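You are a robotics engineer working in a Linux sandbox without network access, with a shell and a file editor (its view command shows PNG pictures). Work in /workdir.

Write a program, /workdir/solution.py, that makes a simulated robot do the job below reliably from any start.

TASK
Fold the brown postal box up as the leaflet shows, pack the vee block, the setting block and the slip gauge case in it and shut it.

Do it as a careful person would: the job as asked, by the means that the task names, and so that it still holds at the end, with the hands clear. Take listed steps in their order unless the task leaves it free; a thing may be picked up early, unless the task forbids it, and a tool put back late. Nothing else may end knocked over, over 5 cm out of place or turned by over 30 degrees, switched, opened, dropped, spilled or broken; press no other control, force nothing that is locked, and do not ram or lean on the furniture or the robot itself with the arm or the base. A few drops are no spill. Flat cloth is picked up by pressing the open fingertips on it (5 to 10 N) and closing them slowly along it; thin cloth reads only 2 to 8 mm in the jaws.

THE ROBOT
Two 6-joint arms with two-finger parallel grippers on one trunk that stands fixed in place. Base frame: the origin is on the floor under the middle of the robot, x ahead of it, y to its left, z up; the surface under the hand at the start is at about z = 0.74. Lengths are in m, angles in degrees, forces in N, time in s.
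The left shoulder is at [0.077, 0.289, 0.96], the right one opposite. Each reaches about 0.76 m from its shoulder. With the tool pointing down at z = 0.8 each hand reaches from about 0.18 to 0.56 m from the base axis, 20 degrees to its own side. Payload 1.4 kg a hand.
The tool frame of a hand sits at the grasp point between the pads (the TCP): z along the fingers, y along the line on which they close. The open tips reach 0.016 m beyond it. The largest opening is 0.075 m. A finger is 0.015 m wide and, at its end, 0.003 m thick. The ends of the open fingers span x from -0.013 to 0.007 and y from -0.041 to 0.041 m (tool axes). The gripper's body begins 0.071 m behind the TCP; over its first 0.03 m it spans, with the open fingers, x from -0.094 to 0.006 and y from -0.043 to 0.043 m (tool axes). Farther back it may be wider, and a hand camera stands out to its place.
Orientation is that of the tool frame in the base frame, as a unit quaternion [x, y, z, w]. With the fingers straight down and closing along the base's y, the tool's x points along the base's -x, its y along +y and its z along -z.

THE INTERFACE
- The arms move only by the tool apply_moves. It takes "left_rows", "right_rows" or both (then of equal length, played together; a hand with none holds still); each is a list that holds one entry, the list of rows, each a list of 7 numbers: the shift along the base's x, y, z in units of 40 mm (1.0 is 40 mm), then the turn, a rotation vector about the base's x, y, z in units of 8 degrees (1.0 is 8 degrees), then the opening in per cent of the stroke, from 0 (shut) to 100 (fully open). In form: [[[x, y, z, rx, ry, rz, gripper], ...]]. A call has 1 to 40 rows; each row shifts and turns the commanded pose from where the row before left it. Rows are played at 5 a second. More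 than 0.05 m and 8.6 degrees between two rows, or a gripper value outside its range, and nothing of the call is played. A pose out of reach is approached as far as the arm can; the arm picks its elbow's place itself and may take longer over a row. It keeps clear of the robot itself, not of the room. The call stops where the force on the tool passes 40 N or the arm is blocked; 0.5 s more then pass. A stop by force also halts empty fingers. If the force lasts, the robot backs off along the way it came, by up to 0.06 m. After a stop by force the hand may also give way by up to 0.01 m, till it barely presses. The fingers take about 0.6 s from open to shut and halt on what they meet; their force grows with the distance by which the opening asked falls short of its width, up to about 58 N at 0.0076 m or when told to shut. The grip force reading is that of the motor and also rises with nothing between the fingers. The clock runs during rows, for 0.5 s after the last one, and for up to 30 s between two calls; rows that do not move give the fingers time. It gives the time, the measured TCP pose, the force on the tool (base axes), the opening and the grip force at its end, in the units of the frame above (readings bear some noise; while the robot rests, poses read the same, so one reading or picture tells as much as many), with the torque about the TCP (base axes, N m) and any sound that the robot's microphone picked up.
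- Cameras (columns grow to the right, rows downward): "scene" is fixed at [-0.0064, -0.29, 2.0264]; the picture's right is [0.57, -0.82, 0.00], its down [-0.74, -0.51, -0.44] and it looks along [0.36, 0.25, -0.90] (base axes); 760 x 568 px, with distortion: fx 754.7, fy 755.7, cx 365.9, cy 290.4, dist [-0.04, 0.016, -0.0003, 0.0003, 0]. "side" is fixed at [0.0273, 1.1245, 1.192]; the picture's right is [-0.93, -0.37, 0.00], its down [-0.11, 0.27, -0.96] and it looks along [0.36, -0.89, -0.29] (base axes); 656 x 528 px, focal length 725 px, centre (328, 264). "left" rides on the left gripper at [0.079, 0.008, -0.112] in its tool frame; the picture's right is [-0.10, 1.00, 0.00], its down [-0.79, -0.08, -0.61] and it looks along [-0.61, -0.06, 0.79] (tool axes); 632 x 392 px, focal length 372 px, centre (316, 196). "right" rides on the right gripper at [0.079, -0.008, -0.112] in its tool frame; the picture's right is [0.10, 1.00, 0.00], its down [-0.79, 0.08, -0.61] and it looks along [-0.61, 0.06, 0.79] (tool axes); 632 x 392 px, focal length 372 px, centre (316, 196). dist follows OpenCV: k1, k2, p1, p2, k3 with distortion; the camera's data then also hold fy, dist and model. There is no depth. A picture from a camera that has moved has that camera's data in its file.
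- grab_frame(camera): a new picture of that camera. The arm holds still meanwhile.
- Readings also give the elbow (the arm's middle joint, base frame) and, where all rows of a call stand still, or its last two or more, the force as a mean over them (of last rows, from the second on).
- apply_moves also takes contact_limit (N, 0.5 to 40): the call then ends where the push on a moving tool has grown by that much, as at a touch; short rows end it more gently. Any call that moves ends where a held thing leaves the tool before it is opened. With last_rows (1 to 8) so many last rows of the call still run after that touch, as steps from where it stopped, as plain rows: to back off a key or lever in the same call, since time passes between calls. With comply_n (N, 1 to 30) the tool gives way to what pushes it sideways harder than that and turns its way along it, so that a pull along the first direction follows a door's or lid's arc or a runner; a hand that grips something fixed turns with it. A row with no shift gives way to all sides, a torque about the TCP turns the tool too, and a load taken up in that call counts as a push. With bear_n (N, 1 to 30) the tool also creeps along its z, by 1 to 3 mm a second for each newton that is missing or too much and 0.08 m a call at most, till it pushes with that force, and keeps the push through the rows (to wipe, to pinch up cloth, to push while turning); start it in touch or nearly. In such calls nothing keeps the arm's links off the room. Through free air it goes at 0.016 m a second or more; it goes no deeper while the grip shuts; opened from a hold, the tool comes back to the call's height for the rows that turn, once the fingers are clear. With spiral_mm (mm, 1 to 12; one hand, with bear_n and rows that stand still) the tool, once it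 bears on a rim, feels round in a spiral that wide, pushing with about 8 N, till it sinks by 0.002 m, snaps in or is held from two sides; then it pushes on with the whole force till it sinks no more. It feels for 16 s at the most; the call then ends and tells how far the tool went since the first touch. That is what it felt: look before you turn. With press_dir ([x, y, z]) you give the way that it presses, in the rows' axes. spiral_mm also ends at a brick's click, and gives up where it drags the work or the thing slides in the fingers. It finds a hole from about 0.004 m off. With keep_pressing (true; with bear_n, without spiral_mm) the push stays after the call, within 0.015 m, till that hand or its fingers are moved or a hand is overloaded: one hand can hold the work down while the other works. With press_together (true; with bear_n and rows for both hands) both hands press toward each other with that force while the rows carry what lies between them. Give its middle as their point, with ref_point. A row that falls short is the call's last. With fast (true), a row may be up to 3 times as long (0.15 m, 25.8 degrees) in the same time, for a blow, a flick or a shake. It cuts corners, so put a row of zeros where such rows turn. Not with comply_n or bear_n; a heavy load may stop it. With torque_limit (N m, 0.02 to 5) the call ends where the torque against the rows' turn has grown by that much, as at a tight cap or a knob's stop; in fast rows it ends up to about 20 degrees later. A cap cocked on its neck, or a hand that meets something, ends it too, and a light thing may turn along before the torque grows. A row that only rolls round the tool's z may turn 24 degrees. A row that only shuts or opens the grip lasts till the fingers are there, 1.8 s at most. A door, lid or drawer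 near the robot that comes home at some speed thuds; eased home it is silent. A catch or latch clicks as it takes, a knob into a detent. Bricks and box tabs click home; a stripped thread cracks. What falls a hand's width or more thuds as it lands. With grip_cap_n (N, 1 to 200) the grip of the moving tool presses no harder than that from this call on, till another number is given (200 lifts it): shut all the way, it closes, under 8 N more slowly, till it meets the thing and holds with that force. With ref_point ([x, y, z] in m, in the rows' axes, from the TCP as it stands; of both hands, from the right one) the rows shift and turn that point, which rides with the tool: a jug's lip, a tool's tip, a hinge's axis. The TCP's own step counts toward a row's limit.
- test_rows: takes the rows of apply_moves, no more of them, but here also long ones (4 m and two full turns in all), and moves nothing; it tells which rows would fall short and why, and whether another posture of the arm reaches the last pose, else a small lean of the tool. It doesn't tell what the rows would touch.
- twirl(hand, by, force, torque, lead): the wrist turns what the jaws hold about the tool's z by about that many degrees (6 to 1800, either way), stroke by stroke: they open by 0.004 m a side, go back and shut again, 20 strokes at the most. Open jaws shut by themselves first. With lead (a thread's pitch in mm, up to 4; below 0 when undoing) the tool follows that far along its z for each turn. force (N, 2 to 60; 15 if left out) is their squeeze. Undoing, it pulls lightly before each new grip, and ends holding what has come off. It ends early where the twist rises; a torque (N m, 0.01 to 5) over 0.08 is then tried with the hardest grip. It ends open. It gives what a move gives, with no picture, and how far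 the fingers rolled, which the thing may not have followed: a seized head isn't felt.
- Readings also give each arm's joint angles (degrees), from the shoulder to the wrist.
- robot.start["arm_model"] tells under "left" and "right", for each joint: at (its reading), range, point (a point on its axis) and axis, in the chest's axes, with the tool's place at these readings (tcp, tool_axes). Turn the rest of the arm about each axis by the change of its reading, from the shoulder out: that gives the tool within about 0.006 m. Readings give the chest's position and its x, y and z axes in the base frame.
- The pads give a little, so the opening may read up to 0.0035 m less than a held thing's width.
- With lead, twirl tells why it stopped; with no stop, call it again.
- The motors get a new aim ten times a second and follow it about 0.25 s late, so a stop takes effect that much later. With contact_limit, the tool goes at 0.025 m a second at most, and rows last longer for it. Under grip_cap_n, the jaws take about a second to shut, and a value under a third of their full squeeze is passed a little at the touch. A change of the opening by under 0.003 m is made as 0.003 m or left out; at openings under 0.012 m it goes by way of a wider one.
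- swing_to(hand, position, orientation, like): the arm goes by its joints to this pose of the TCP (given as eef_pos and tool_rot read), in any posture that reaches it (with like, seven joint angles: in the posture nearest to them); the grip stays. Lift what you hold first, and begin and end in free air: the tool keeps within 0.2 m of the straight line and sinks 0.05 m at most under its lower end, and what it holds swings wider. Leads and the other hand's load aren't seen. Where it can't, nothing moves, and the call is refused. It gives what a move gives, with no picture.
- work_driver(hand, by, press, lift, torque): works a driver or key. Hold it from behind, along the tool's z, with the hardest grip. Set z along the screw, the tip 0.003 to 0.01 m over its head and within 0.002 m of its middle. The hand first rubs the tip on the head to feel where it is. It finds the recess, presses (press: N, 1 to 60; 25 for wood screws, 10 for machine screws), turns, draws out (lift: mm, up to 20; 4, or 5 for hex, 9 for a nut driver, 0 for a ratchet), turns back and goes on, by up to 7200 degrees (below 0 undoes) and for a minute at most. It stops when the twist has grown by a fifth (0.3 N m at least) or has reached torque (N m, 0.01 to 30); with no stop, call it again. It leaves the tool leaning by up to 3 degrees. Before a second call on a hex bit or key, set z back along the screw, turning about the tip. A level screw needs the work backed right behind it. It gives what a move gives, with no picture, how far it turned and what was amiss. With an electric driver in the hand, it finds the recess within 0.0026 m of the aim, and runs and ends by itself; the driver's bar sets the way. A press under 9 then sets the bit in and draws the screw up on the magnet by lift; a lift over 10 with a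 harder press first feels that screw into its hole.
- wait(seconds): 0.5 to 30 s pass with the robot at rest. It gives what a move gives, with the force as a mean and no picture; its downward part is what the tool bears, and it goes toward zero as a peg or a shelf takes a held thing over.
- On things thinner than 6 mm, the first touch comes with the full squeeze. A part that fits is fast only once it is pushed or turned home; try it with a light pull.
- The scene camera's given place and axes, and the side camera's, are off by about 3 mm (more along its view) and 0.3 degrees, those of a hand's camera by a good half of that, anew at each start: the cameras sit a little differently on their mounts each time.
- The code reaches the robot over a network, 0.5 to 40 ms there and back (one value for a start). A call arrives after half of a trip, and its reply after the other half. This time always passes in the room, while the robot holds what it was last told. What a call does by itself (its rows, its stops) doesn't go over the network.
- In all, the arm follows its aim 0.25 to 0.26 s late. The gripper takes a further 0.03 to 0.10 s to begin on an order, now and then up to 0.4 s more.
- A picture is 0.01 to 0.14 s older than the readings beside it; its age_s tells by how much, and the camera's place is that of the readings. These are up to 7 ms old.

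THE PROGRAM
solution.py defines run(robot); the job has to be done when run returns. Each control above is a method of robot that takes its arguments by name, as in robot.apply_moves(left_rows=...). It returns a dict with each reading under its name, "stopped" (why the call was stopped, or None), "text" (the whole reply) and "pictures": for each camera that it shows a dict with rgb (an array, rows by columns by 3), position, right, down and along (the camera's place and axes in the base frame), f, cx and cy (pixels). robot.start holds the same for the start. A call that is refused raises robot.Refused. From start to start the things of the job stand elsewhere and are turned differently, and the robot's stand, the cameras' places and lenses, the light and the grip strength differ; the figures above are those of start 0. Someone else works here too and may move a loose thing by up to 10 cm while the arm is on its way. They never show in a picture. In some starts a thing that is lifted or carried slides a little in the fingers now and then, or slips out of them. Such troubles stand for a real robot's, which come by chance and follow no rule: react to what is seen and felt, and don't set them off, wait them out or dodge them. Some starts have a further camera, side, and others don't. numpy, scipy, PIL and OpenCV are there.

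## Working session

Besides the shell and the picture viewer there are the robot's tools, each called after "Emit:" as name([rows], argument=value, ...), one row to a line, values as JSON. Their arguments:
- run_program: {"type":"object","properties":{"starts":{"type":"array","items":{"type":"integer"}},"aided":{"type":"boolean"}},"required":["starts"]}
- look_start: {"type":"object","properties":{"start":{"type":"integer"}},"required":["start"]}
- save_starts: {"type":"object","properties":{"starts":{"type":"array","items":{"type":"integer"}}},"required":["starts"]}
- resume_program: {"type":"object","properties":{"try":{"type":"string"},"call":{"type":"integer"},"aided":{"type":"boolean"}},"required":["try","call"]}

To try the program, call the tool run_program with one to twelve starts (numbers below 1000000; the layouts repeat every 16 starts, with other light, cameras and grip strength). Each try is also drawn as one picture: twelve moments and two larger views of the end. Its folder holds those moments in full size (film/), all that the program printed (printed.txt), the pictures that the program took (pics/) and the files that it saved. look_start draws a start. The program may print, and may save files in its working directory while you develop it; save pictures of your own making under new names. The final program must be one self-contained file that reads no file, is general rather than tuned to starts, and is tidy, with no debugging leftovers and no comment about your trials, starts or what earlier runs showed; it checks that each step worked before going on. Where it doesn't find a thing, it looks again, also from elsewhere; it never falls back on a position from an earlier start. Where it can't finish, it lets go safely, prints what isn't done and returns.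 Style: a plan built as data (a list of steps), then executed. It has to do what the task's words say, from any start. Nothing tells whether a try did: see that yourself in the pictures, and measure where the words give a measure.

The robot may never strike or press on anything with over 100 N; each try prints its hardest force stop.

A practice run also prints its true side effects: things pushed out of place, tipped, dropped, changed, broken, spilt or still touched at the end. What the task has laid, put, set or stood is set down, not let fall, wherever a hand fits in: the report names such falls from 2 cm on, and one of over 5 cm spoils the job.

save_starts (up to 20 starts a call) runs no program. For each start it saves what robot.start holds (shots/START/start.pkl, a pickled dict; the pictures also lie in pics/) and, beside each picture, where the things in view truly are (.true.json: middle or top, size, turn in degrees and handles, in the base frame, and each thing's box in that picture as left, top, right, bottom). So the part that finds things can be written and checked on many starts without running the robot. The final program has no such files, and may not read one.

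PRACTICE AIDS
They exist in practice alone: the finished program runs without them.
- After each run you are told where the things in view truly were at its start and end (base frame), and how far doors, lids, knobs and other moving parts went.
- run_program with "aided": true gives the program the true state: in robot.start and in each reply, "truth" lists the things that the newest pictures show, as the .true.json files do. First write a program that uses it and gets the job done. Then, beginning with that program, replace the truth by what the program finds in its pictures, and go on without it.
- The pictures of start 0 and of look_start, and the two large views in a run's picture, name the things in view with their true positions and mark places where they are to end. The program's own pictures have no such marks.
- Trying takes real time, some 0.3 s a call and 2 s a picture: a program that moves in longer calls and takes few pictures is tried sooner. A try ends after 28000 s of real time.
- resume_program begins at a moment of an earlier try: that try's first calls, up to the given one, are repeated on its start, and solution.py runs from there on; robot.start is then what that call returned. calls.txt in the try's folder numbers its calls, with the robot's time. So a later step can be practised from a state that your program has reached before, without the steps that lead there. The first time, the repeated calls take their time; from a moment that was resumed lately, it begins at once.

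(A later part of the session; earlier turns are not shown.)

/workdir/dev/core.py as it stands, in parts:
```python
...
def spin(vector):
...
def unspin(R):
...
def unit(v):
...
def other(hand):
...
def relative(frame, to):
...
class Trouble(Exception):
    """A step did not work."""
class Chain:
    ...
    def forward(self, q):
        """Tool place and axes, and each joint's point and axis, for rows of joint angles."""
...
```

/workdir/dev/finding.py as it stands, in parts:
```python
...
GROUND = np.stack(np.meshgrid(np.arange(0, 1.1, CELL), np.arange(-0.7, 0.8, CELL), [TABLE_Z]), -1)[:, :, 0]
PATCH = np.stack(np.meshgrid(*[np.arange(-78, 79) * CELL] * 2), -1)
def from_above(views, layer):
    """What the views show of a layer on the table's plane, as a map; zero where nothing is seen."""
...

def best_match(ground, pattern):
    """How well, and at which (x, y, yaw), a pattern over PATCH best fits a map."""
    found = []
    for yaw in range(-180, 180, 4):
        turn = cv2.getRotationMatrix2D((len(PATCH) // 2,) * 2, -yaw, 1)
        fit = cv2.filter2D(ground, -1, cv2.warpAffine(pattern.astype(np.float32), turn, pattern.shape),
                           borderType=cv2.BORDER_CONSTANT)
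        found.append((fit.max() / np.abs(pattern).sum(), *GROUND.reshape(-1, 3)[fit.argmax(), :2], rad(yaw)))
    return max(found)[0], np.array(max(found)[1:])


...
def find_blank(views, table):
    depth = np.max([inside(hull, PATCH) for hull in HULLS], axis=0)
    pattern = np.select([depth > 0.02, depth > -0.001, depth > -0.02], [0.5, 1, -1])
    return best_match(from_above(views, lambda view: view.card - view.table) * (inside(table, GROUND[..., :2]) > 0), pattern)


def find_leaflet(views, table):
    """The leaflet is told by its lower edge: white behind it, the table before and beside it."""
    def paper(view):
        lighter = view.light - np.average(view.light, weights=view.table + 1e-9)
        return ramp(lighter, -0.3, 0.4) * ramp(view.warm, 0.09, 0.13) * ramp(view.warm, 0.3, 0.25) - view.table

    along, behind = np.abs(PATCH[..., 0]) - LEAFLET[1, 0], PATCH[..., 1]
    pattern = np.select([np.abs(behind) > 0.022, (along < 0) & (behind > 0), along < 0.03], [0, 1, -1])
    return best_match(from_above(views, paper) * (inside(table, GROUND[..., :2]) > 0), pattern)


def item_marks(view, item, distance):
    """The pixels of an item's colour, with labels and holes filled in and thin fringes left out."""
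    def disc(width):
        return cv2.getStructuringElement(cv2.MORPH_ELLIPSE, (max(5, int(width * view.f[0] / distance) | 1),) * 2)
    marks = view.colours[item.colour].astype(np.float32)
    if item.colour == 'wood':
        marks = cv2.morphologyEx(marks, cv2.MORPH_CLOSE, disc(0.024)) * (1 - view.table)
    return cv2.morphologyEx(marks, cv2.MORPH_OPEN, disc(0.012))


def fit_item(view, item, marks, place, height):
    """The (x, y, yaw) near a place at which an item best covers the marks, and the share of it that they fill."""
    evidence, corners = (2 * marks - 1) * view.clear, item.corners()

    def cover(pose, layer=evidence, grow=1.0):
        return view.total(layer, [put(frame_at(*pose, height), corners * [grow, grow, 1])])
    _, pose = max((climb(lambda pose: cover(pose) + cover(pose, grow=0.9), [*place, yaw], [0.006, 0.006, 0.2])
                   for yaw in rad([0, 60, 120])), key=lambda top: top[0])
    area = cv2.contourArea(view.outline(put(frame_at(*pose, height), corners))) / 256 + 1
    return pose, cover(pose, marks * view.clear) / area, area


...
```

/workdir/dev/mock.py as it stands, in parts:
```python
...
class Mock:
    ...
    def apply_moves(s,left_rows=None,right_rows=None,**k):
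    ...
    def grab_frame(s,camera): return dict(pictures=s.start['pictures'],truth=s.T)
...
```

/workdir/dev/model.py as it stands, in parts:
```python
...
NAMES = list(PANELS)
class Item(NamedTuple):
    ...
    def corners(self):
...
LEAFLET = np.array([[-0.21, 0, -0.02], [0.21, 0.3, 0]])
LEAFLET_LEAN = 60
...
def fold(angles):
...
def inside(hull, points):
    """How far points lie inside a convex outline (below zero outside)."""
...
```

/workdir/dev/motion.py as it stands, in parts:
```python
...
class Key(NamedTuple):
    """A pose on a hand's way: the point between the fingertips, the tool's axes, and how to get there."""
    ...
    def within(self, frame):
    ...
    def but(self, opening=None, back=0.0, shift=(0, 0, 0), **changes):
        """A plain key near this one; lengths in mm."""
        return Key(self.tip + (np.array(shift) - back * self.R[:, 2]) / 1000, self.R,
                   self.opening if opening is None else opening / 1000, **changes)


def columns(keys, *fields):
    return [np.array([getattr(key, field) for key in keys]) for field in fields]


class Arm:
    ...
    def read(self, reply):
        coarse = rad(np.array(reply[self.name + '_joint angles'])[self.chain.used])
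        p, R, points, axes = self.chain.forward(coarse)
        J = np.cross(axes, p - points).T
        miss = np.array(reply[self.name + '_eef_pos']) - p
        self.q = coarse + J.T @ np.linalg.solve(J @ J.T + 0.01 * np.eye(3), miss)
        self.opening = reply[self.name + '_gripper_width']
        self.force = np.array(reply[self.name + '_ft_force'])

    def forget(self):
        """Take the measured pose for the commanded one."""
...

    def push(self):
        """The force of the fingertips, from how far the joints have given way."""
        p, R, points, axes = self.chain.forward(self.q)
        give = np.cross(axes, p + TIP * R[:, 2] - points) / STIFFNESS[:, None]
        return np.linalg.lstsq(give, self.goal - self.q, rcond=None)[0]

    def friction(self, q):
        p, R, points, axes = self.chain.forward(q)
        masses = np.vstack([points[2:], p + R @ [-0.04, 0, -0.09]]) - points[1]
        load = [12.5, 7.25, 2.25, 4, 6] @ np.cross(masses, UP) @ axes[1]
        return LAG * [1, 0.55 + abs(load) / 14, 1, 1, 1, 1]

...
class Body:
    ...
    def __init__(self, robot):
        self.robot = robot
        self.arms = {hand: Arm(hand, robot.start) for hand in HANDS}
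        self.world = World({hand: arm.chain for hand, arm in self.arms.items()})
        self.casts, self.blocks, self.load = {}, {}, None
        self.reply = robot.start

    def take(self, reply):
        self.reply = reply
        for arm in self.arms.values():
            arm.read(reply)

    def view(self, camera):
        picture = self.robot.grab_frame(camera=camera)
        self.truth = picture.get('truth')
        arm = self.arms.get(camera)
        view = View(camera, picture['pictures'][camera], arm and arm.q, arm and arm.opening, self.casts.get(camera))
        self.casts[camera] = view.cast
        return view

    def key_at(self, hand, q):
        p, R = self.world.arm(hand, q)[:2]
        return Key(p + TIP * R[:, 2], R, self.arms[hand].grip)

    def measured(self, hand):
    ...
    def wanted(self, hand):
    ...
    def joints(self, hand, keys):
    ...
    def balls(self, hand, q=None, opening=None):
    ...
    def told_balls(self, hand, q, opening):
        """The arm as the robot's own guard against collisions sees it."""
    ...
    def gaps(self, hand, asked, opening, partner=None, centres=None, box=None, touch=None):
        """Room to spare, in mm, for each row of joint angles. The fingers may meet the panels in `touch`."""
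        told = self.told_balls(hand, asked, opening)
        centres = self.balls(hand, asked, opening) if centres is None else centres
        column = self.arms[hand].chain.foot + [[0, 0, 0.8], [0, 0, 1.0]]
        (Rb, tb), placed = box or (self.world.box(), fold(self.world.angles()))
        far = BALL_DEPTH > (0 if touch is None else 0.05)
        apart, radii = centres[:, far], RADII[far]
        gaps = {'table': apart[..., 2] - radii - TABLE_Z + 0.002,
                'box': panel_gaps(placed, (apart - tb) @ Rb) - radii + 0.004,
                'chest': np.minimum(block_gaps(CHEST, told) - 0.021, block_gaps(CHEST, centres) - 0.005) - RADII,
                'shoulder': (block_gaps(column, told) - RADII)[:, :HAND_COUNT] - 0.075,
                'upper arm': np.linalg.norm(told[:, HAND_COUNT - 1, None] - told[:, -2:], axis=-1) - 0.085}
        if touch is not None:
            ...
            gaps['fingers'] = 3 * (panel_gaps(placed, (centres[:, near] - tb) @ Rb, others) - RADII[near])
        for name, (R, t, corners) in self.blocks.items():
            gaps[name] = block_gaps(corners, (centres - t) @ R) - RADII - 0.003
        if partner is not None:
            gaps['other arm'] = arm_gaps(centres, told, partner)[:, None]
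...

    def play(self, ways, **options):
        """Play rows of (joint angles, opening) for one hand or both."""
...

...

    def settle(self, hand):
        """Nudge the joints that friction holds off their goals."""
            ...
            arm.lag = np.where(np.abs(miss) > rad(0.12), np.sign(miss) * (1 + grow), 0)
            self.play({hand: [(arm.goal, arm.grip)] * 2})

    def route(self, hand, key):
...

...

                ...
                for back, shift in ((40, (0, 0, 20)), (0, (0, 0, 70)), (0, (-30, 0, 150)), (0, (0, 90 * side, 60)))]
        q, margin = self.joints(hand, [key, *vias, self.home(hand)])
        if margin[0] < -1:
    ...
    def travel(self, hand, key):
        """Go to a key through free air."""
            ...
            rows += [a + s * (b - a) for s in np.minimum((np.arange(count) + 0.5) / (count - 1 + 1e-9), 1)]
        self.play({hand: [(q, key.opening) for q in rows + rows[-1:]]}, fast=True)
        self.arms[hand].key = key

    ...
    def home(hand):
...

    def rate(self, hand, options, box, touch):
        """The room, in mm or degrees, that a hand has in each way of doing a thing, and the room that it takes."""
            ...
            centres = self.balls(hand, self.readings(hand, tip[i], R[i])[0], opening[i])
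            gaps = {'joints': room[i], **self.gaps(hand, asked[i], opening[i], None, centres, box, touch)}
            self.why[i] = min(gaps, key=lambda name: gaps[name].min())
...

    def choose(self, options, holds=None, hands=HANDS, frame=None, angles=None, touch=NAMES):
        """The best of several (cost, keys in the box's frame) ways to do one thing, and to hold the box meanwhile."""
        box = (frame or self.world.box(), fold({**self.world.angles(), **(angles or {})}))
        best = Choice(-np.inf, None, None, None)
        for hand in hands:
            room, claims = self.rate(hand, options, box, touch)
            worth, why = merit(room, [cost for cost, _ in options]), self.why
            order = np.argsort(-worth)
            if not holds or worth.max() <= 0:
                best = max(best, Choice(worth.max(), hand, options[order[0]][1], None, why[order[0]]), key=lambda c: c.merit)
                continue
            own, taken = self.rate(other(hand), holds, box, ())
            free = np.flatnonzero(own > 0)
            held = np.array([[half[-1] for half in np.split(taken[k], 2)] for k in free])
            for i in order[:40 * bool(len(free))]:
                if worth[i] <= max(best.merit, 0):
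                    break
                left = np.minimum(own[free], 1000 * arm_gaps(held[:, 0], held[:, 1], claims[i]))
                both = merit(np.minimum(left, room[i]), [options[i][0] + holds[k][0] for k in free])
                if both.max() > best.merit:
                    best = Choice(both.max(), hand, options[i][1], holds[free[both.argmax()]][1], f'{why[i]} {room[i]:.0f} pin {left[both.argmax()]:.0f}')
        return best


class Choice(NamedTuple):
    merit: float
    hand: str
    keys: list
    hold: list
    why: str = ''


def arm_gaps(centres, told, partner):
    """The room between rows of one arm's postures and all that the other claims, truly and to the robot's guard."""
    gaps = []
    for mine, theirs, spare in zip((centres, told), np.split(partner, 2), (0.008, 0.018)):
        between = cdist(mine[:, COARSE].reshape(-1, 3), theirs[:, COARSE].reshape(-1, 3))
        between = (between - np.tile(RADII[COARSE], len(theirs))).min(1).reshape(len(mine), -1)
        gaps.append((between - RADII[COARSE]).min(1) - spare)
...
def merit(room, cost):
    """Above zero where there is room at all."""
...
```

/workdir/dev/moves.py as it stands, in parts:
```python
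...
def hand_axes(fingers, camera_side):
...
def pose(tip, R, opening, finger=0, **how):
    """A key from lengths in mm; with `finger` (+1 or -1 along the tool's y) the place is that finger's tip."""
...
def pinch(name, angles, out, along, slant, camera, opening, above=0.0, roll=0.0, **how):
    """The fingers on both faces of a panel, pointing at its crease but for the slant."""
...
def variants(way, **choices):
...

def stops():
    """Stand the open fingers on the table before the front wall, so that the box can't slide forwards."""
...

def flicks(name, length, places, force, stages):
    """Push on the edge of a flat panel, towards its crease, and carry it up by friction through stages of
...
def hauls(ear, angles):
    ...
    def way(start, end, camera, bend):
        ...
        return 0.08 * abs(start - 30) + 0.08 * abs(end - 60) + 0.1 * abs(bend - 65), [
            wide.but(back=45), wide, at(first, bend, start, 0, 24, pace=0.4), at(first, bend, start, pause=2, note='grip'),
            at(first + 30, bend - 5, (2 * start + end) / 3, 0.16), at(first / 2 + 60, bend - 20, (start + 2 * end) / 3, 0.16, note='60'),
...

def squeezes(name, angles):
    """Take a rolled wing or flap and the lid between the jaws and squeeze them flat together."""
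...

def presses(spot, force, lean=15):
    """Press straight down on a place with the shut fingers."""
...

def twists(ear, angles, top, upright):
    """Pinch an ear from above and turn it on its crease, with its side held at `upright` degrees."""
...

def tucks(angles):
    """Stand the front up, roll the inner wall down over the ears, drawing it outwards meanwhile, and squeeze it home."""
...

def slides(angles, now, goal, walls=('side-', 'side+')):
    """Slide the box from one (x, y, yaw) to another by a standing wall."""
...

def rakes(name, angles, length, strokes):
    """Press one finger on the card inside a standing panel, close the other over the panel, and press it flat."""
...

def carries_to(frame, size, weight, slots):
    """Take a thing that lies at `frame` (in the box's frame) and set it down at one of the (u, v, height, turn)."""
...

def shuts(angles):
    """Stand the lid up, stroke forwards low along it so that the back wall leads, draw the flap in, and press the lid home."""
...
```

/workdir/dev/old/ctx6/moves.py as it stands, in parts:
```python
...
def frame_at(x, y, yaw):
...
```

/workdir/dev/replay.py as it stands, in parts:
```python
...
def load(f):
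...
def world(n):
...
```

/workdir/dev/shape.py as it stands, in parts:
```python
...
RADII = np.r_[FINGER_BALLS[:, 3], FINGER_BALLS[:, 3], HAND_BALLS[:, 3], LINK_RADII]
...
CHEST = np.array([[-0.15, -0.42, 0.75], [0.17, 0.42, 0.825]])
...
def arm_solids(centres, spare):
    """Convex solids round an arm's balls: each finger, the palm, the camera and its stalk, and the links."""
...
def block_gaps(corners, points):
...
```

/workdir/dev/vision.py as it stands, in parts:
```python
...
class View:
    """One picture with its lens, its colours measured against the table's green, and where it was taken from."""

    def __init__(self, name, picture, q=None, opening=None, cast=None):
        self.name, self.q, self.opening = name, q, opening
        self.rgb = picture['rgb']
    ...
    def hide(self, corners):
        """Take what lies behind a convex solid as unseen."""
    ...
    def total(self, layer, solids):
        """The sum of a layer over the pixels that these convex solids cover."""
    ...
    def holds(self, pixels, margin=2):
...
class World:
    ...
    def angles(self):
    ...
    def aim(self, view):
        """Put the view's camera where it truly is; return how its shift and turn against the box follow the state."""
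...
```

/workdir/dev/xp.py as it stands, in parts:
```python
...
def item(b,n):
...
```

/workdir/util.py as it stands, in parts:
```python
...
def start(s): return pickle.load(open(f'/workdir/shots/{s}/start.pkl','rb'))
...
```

View /workdir/v/a.png

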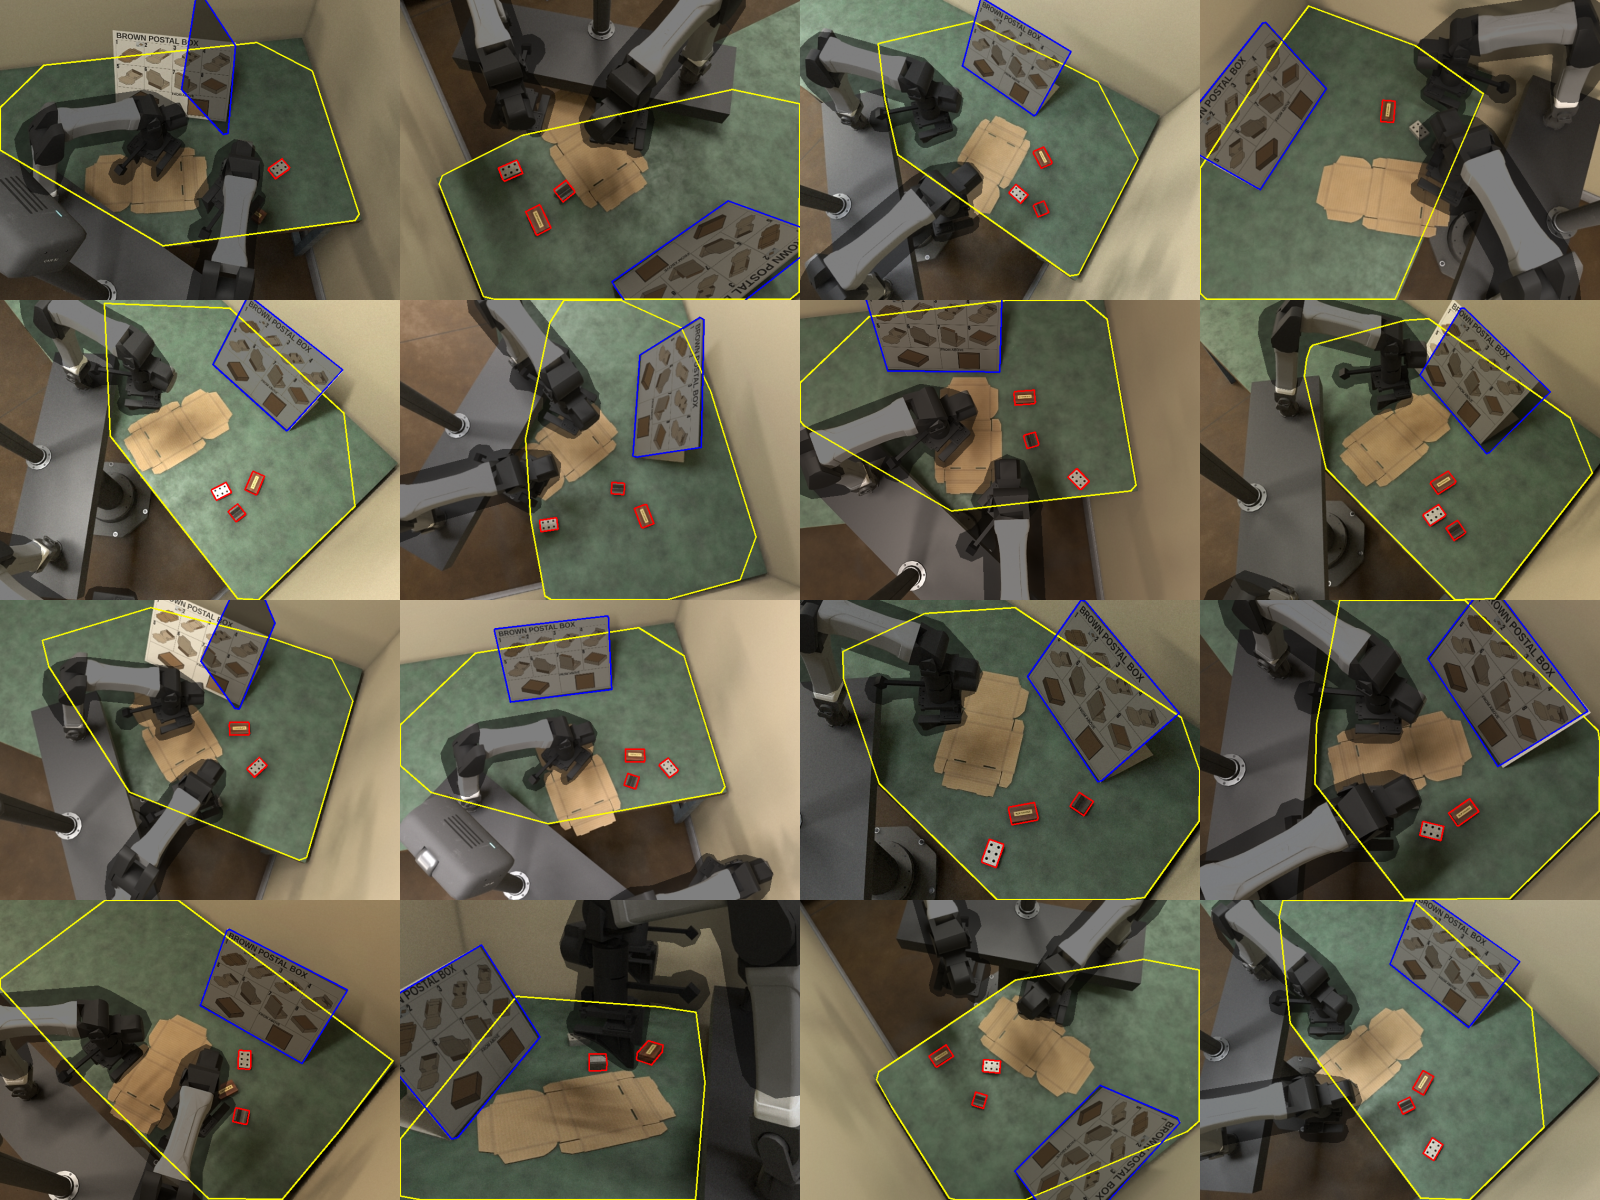

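```bash
cd /workdir; python3 - <<'E'
s=open('dev/finding.py').read()
s=s.replace('''def best_match(ground, pattern):
    """How well, and at which (x, y, yaw), a pattern over PATCH best fits a map."""''','''def matches(ground, pattern):
    """For each turn, how well and at which (x, y, yaw) a pattern over PATCH best fits a map; the best first."""''')
s=s.replace("    return max(found)[0], np.array(max(found)[1:])\n","    return np.array(sorted(found, reverse=True))\n")
s=s.replace('''    return best_match(from_above(views, lambda view: view.card - view.table) * (inside(table, GROUND[..., :2]) > 0), pattern)
''','''    ground = from_above(views, lambda view: view.card - view.table) * (inside(table, GROUND[..., :2]) > 0)
    fit, *pose = matches(ground, pattern)[0]
    return pose if fit > 0.4 else None


def leaflet_block(x, y, yaw):
    return Rz(deg(yaw)) @ Rx(LEAFLET_LEAN), np.array([x, y, TABLE_Z]), LEAFLET
''')
s=s.replace('''    return best_match(from_above(views, paper) * (inside(table, GROUND[..., :2]) > 0), pattern)
''','''    likely = matches(from_above(views, paper) * (inside(table, GROUND[..., :2]) > 0), pattern)[:30]
    layers = [paper(view) * view.clear for view in views]

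    def cover(pose):
        return sum(view.total(layer, [block_corners(*leaflet_block(*pose))]) for view, layer in zip(views, layers))
    return leaflet_block(*max(likely, key=lambda row: row[0] * cover(row[1:]))[1:]) if likely[0, 0] > 0.3 else None
''')
s=s.replace("marks = cv2.morphologyEx(marks, cv2.MORPH_CLOSE, disc(0.024)) * (1 - view.table)","marks = cv2.dilate(cv2.morphologyEx(marks, cv2.MORPH_CLOSE, disc(0.024)), disc(0)) * (1 - view.table)")
s=s.replace("evidence, corners = (2 * marks - 1) * view.clear, item.corners()","evidence, corners = (2 * marks - 1) * view.clear, item.corners()")
open('dev/finding.py','w').write(s)
s=open('dev/shape.py').read()
s+='''

def block_corners(R, t, bounds):
    return put((R, t), np.array(list(product(*bounds.T))))
'''
open('dev/shape.py','w').write(s)

s=open('dev/motion.py').read()
s=s.replace('''        return Key(self.tip + (np.array(shift) - back * self.R[:, 2]) / 1000, self.R,
                   self.opening if opening is None else opening / 1000, **changes)
''','''        return Key(self.tip + (np.array(shift) - back * self.R[:, 2]) / 1000, self.R,
                   self.opening if opening is None else opening / 1000, **{'squeeze': self.squeeze, **changes})


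# Where each hand waits, with its camera on the middle of the table.
LOOKOUTS = {'left': Key(np.array([0.31, 0.39, 0.96]), Rz(-72) @ Ry(-15) @ DOWN, STROKE),
            'right': Key(np.array([0.29, -0.30, 0.96]), Rz(66) @ Ry(-24) @ DOWN, STROKE)}
''')
s=s.replace('''        self.force = np.array(reply[self.name + '_ft_force'])
''','')
a=s.index('    def push(self):'); b=s.index('    def friction(self')
s=s[:a]+'''    def realign(self):
        """In free air, a hand far off its goal shows that the robot's command has been shifted. True if so."""
        (p, R), (wanted_p, wanted_R) = self.chain.forward(self.q)[:2], self.chain.forward(self.goal)[:2]
        if math.dist(p, wanted_p) < 0.006 and np.linalg.norm(unspin(R @ wanted_R.T)) < rad(2):
            return False
        self.command = (self.command[0] + p - wanted_p, R @ wanted_R.T @ self.command[1])
        return True

'''+s[b:]
s=s.replace('''        self.casts, self.blocks, self.load = {}, {}, None
        self.reply = robot.start
''','''        self.casts, self.blocks, self.table = {}, {}, None
        self.reply, self.laden, self.heard = robot.start, None, ''
''')
s=s.replace('''        self.reply = reply
        for arm''','''        self.reply = reply
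        self.heard += ' '.join(re.findall(r'heard:.*', reply['text']))
        for arm''')
a=s.index('    def view(self, camera):'); b=s.index('    def key_at(')
s=s[:a]+'''    def view(self, camera, reply=None):
        reply, arm = reply or self.robot.grab_frame(camera=camera), self.arms.get(camera)
        view = View(camera, reply['pictures'][camera], arm and arm.q, self.casts.get(camera))
        self.casts[camera] = view.cast
        self.world.aim(view)
        view.hide(block_corners(np.eye(3), 0, CHEST))
        for hand in HANDS:
            for solid in arm_solids(self.balls(hand), 0.002 if hand == camera else 0.012):
                view.hide(solid)
        return view

'''+s[b:]
s=s.replace('''        for name, (R, t, corners) in self.blocks.items():
            gaps[name] = block_gaps(corners, (centres - t) @ R) - RADII - 0.003
''','''            low = centres[..., 2] < TABLE_Z + 0.008
            gaps['edge'] = np.where(low, inside(self.table, centres[..., :2]) - 0.004, 1)
        for name, (R, t, bounds) in self.blocks.items():
            gap = block_gaps(bounds, (centres - t) @ R) - RADII
            gaps[name] = gap - 0.012 if name == 'leaflet' else 2 * gap
''')
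a=s.index('    def play(self'); b=s.index('    def settle(')
s=s[:a]+'''    def play(self, hand, way, **options):
        """Play rows of (joint angles, opening)."""
        arm = self.arms[hand]
        while way:
            rows = [arm.row(*step, 3 if 'fast' in options else 1) for step in way[:40]]
            self.take(self.robot.apply_moves(**{hand + '_rows': [rows]}, **options))
            stopped = self.reply['stopped'] or ('a hand fell short' if 'out of reach' in self.reply['text'] else '')
            if stopped:
                arm.forget()
                if self.laden or 'left the tool' not in stopped:
                    raise Trouble(stopped)
            row = re.search(r'row (\\d+)', stopped)
            way = way[max(1, int(row[1])) if row else 40:]

    def follow(self, hand, keys):
        """Go through keys on straight lines."""
        rows = [self.wanted(hand)]
        for b in keys:
            a = rows[-1]
            turn = unspin(b.R @ a.R.T)
            count = math.ceil(max(math.dist(a.tip, b.tip) / 0.012, deg(np.linalg.norm(turn)) / 5.5,
                                  math.dist(a.push, b.push) / 3, 0.01) / b.pace)
            rows += [Key(a.tip + s * (b.tip - a.tip), spin(s * turn) @ a.R, *(x + s * (y - x) for x, y in zip(a[2:5], b[2:5])))
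                     for s in np.arange(1, count) / count] + [b] * (1 + b.pause)
        q, margin = self.joints(hand, rows[1:])
        if margin.min() < -2:
            raise Trouble(f'out of reach of the {hand} hand')
        self.play(hand, [(angles, key.opening) for angles, key in zip(q, rows[1:])], grip_cap_n=keys[-1].squeeze)
        self.arms[hand].key = keys[-1]

'''+s[b:]
s=s.replace("self.play({hand: [(arm.goal, arm.grip)] * 2})\n",'''self.play(hand, [(arm.goal, arm.grip)] * 2)

    def trim(self, hand):
        """Make up for the sag under a load. Returns the shift that this took."""
        goal, shift = self.wanted(hand), np.zeros(3)
        for _ in range(3):
            miss = goal.tip - self.offset - self.measured(hand).tip
            if np.linalg.norm(miss) < 0.003:
                break
            shift += 0.8 * miss
            self.follow(hand, [goal._replace(tip=goal.tip + shift, pause=1)])
        self.offset = self.offset + shift

    def feel(self, hand):
        """Take over where the edge that a finger pushes on has turned out to be."""
        way = unit(self.wanted(hand).push * [1, 1, 0])
        self.offset = way * np.clip((self.measured(hand).tip - self.wanted(hand).tip) @ way, -0.008, 0.008)

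    def pinched(self, hand):
        if not 0.0007 < self.arms[hand].opening < 0.012:
            raise Trouble('the fingers did not close on the card')

    def gripped(self, hand):
        if not 0.034 < self.arms[hand].opening < 0.049:
            raise Trouble('the fingers did not close on the item')
        self.laden = hand

    def set_down(self, hand):
        self.gripped(hand)
        self.laden = None

    def perform(self, hand, keys):
        """Go through keys given in the box's frame, and at each note do what it names."""
        part, self.offset = [], np.zeros(3)
        for key, after in zip(keys, [*keys[1:], None]):
            R, t = self.world.box()
            part.append(key.within((R, t + self.offset)))
            if key.note or after is None or after.squeeze != key.squeeze:
                self.follow(hand, part)
                part = []
            if key.note:
                getattr(self, key.note)(hand)
''').replace('''"""Make up for the sag under a load. Returns the shift that this took."""''','''"""Make up for the sag under a load."""''')
s=s.replace("self.reply, self.laden, self.heard = robot.start, None, ''","self.reply, self.laden, self.heard, self.offset = robot.start, None, '', np.zeros(3)")
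s=s.replace("self.home(hand)]","LOOKOUTS[hand]]")
a=s.index("        self.play({hand: [(q, key.opening)"); b=s.index('    def rate(')
s=s[:a]+'''        self.play(hand, [(q, key.opening) for q in rows + rows[-1:]], fast=True)
        if self.arms[hand].realign():
            self.play(hand, [(rows[-1], key.opening)] * 2)
        self.arms[hand].key = key

    def park(self, hand):
        if self.arms[hand].key is not LOOKOUTS[hand]:
            self.travel(hand, LOOKOUTS[hand])

'''+s[b:]
s=s.replace("def rate(self, hand, options, box, touch):","def rate(self, hand, options, box, touch, partner=None):").replace("opening[i], None, centres, box, touch)","opening[i], partner, centres, box, touch)")
a=s.index("    def choose("); b=s.index('def arm_gaps(')
s=s[:a]+'''    def choose(self, options, holds=None, hands=HANDS, frame=None, angles=None, touch=NAMES):
        """The best of several (cost, keys in the box's frame) ways to do one thing, and to hold the box meanwhile."""
        box = (frame or self.world.box(), fold({**self.world.angles(), **(angles or {})}))
        best = Choice(-np.inf, -np.inf, None, None, None)
        for hand in hands:
            idle = other(hand)
            q = self.joints(idle, [LOOKOUTS[idle]])[0][0]
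            waiting = None if holds else np.stack([self.balls(idle, q, STROKE), self.told_balls(idle, q, STROKE)])
            room, claims = self.rate(hand, options, box, touch, waiting)
            worth, why = merit(room, [cost for cost, _ in options]), self.why
            order = np.argsort(-worth)
            if not holds or worth.max() <= 0:
                best = max(best, Choice(worth.max(), room[order[0]], hand, order[0], None, why[order[0]]))
                continue
            own, taken = self.rate(idle, holds, box, ())
            free = np.flatnonzero(own > 0)
            held = np.array([[half[-1] for half in np.split(taken[k], 2)] for k in free])
            for i in order[:40 * bool(len(free))]:
                if worth[i] <= max(best.merit, 0):
                    break
                left = np.minimum(np.minimum(own[free], room[i]), 1000 * arm_gaps(held[:, 0], held[:, 1], claims[i]))
                both = merit(left, [options[i][0] + holds[k][0] for k in free])
                k = both.argmax()
                if both[k] > best.merit:
                    best = Choice(both[k], left[k], hand, i, holds[free[k]][1], f'{why[i]} {room[i]:.0f}')
        return best


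class Choice(NamedTuple):
    merit: float
    room: float
    hand: str
    index: int
    hold: list
    why: str = ''


'''+s[b:]
open('dev/motion.py','w').write(s)
s=open('dev/vision.py').read()
s=s.replace('''q=None, opening=None, cast=None):
        self.name, self.q, self.opening = name, q, opening''','''q=None, cast=None):
        self.name, self.q = name, q''')
open('dev/vision.py','w').write(s)
E
grep -h "left the tool\|heard" runs/*/printed.txt | sort | uniq -c | cut -c1-330 | head
```

```text
      1 SOUND heard: click, click
      1 TEXT heard: click, click
      1 TEXT stopped in row 2 (right hand): the held thing left the tool; the commanded pose is now the measured one
      1 core.Trouble: stopped in row 2 (right hand): the held thing left the tool; the commanded pose is now the measured one
```

```bash
cd /workdir; python3 - <<'E'
import re
s=open('dev/moves.py').read()
def cut(s,a,b): return s[:s.index(a)]+s[s.index(b):]
s=cut(s,'def stops(','def flicks(')
s=cut(s,'def squeezes(','def presses(')
s=cut(s,'def twists(','def tucks(')
s=re.sub(r"pause=(\d), note='(top|swung|drawn)'",lambda m:f"pause={int(m[1])+1}",s)
s=s.replace("note='grip'","note='pinched'")
s=re.sub(r", note=('(?!settle|feel|trim|pinched)\w+'|str\(angle\))","",s)
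a=s.index('def slides('); b=s.index('def rakes(')
s=s[:a]+'''def slides(angles, now, goal, handles):
    """Slide the box from one (x, y, yaw) to another by a standing side or ear."""
    frames = [relative(frame_at(*place), frame_at(*now)) for place in np.linspace(now, goal, 5)[1:]]

    def way(name, along, slant, camera, steep):
        place = along if 'side' in name else 5 * np.sign(HINGES[name][0][0] * HINGES[name][1][0])

        def at(opening, **how):
            return pinch(name, {**angles, name: min(angles[name] + steep, 90)}, 18 if 'side' in name else 24, place, slant, camera, opening, **how)
        last = at(30, pause=1).within(frames[-1])
        return 0.1 * abs(slant) + 0.1 * steep, [
            at(40).but(back=45), at(40), at(0, pause=2, note='pinched'), *[at(0).within(frame) for frame in frames],
            at(0, pause=1).within(frames[-1]), last, last.but(back=45)]
    return variants(way, name=handles, along=(-35, 0, 35), slant=range(-45, 46, 15), camera=(-1, 1), steep=(5, 20))


'''+s[b:]
a=s.index('def carries_to('); b=s.index('def shuts(')
s=s[:a]+'''def hands_over(item, start, goal, rise):
    """Take an item that lies at one frame and set it down at another, `rise` mm above the table on the way."""
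    def way(camera, lean, turn):
        R = Ry(camera * lean) @ hand_axes(-UP, (camera, 0, 0))
        low = pose((8 * R[0, 2], 0, 4 + 6 * abs(R[0, 2])), R, 0, squeeze=50)
        end = (goal[0] @ Rz(turn), goal[1])
        swing, loose = unspin(end[0] @ start[0].T), min(item.size[0], item.size[1] + 3) + 7
        gate = end[1] + unit(start[1] - end[1]) * min(0.16, 0.8 * math.dist(start[1], end[1]))
        if rise > 40 and gate[1] > 0.07:
            gate = np.array([math.copysign(0.16, gate[0]), 0.07, 0])

        def high(share, place, **how):
            return low.but(shift=rise * UP, push=item.weight * UP, **how).within((spin(share * swing) @ start[0], place * [1, 1, 0]))
        take = [low.but(75, shift=80 * UP), low.but(72, shift=28 * UP, note='settle'), low.but(loose + 16), low.but(pause=4, note='gripped')]
        leave = [low.but(push=-2 * UP, pace=0.5, pause=1, note='set_down'), low.but(loose, pause=3), low.but(loose, shift=80 * UP)]
        return 0.15 * abs(lean - 5), [
            *[key.within(start) for key in take], high(0, start[1], note='trim'), high(0.5, (start[1] + gate) / 2),
            high(1, gate, note='trim'), high(1, end[1], note='trim'), *[key.within(end) for key in leave]]
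    return variants(way, camera=(-1, 1), lean=range(-20, 46, 5), turn=(0, 180))


def draws(place, height, shift, force):
    """Press on top of a thing with the shut fingers and draw it along the table."""
    pull = unit([*shift, 0]) * 0.55 * force - force * UP

    def way(heading, lean, roll):
        R = Rz(heading) @ Ry(lean) @ Rz(roll) @ DOWN
        on, there = pose((*place, height + 1), R, 0), (*shift, 0)
        return 0.1 * lean, [
            on.but(shift=60 * UP), on.but(shift=8 * UP, note='settle'), on.but(shift=-2 * UP), on.but(push=-force * UP), on.but(push=pull),
            on.but(shift=there, push=pull, pace=0.7, pause=3), on.but(shift=there, push=-force * UP), on.but(shift=there),
            on.but(shift=there + 60 * UP)]
    return variants(way, heading=range(0, 360, 20), lean=(0, 20, 40, 55, 68), roll=range(0, 360, 90))


'''+s[b:]
open('dev/moves.py','w').write(s)
E
sed -n '/^def tucks/,/^def slides/p;/^def shuts/,/^def gazes/p' dev/moves.py | grep -n "home.but\|at((-2" ; grep -n "^def carries" dev/*.py
```

```text
15:            home.but(14, pace=0.25), home.but(14, back=12, pace=0.5), home.but(0, back=12, pause=3, squeeze=12),
16:            home.but(0, back=12, push=-12 * UP, squeeze=12, pace=0.5), home.but(0, back=6, push=-18 * UP, squeeze=12, pace=0.5),
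17:            home.but(0, push=-24 * UP, squeeze=12, pace=0.5), home.but(12, push=-8 * UP, squeeze=12), home.but(30, pause=1), home.but(30, back=55)]
40:            at((-24, 69), 22, (0, -1), 72), at((-24, 69), -16, (0, -1), 72), at((-24, 66), -20, (0, -1), 47, pace=0.3),
41:            at((-25, 62), -23, (1, -4), 35, pace=0.3, pause=2), at((-25, 57), -16, (1, -3), 34), at((-25, 54), 12, (0, -2), 45), at((-25, 41), 10, (0, -3), 45, pace=0.5),
42:            at((-25, 41), 10, (-2, -10), 45), at((-25, 41), 10, (-2, -20), 45, pause=3), at((-25, 41), 10, opening=45),
43:            at((-25, 60), 10, opening=45), at((0, 160), 10, opening=45)]
dev/model.py:88:def carries(crease, name):
```

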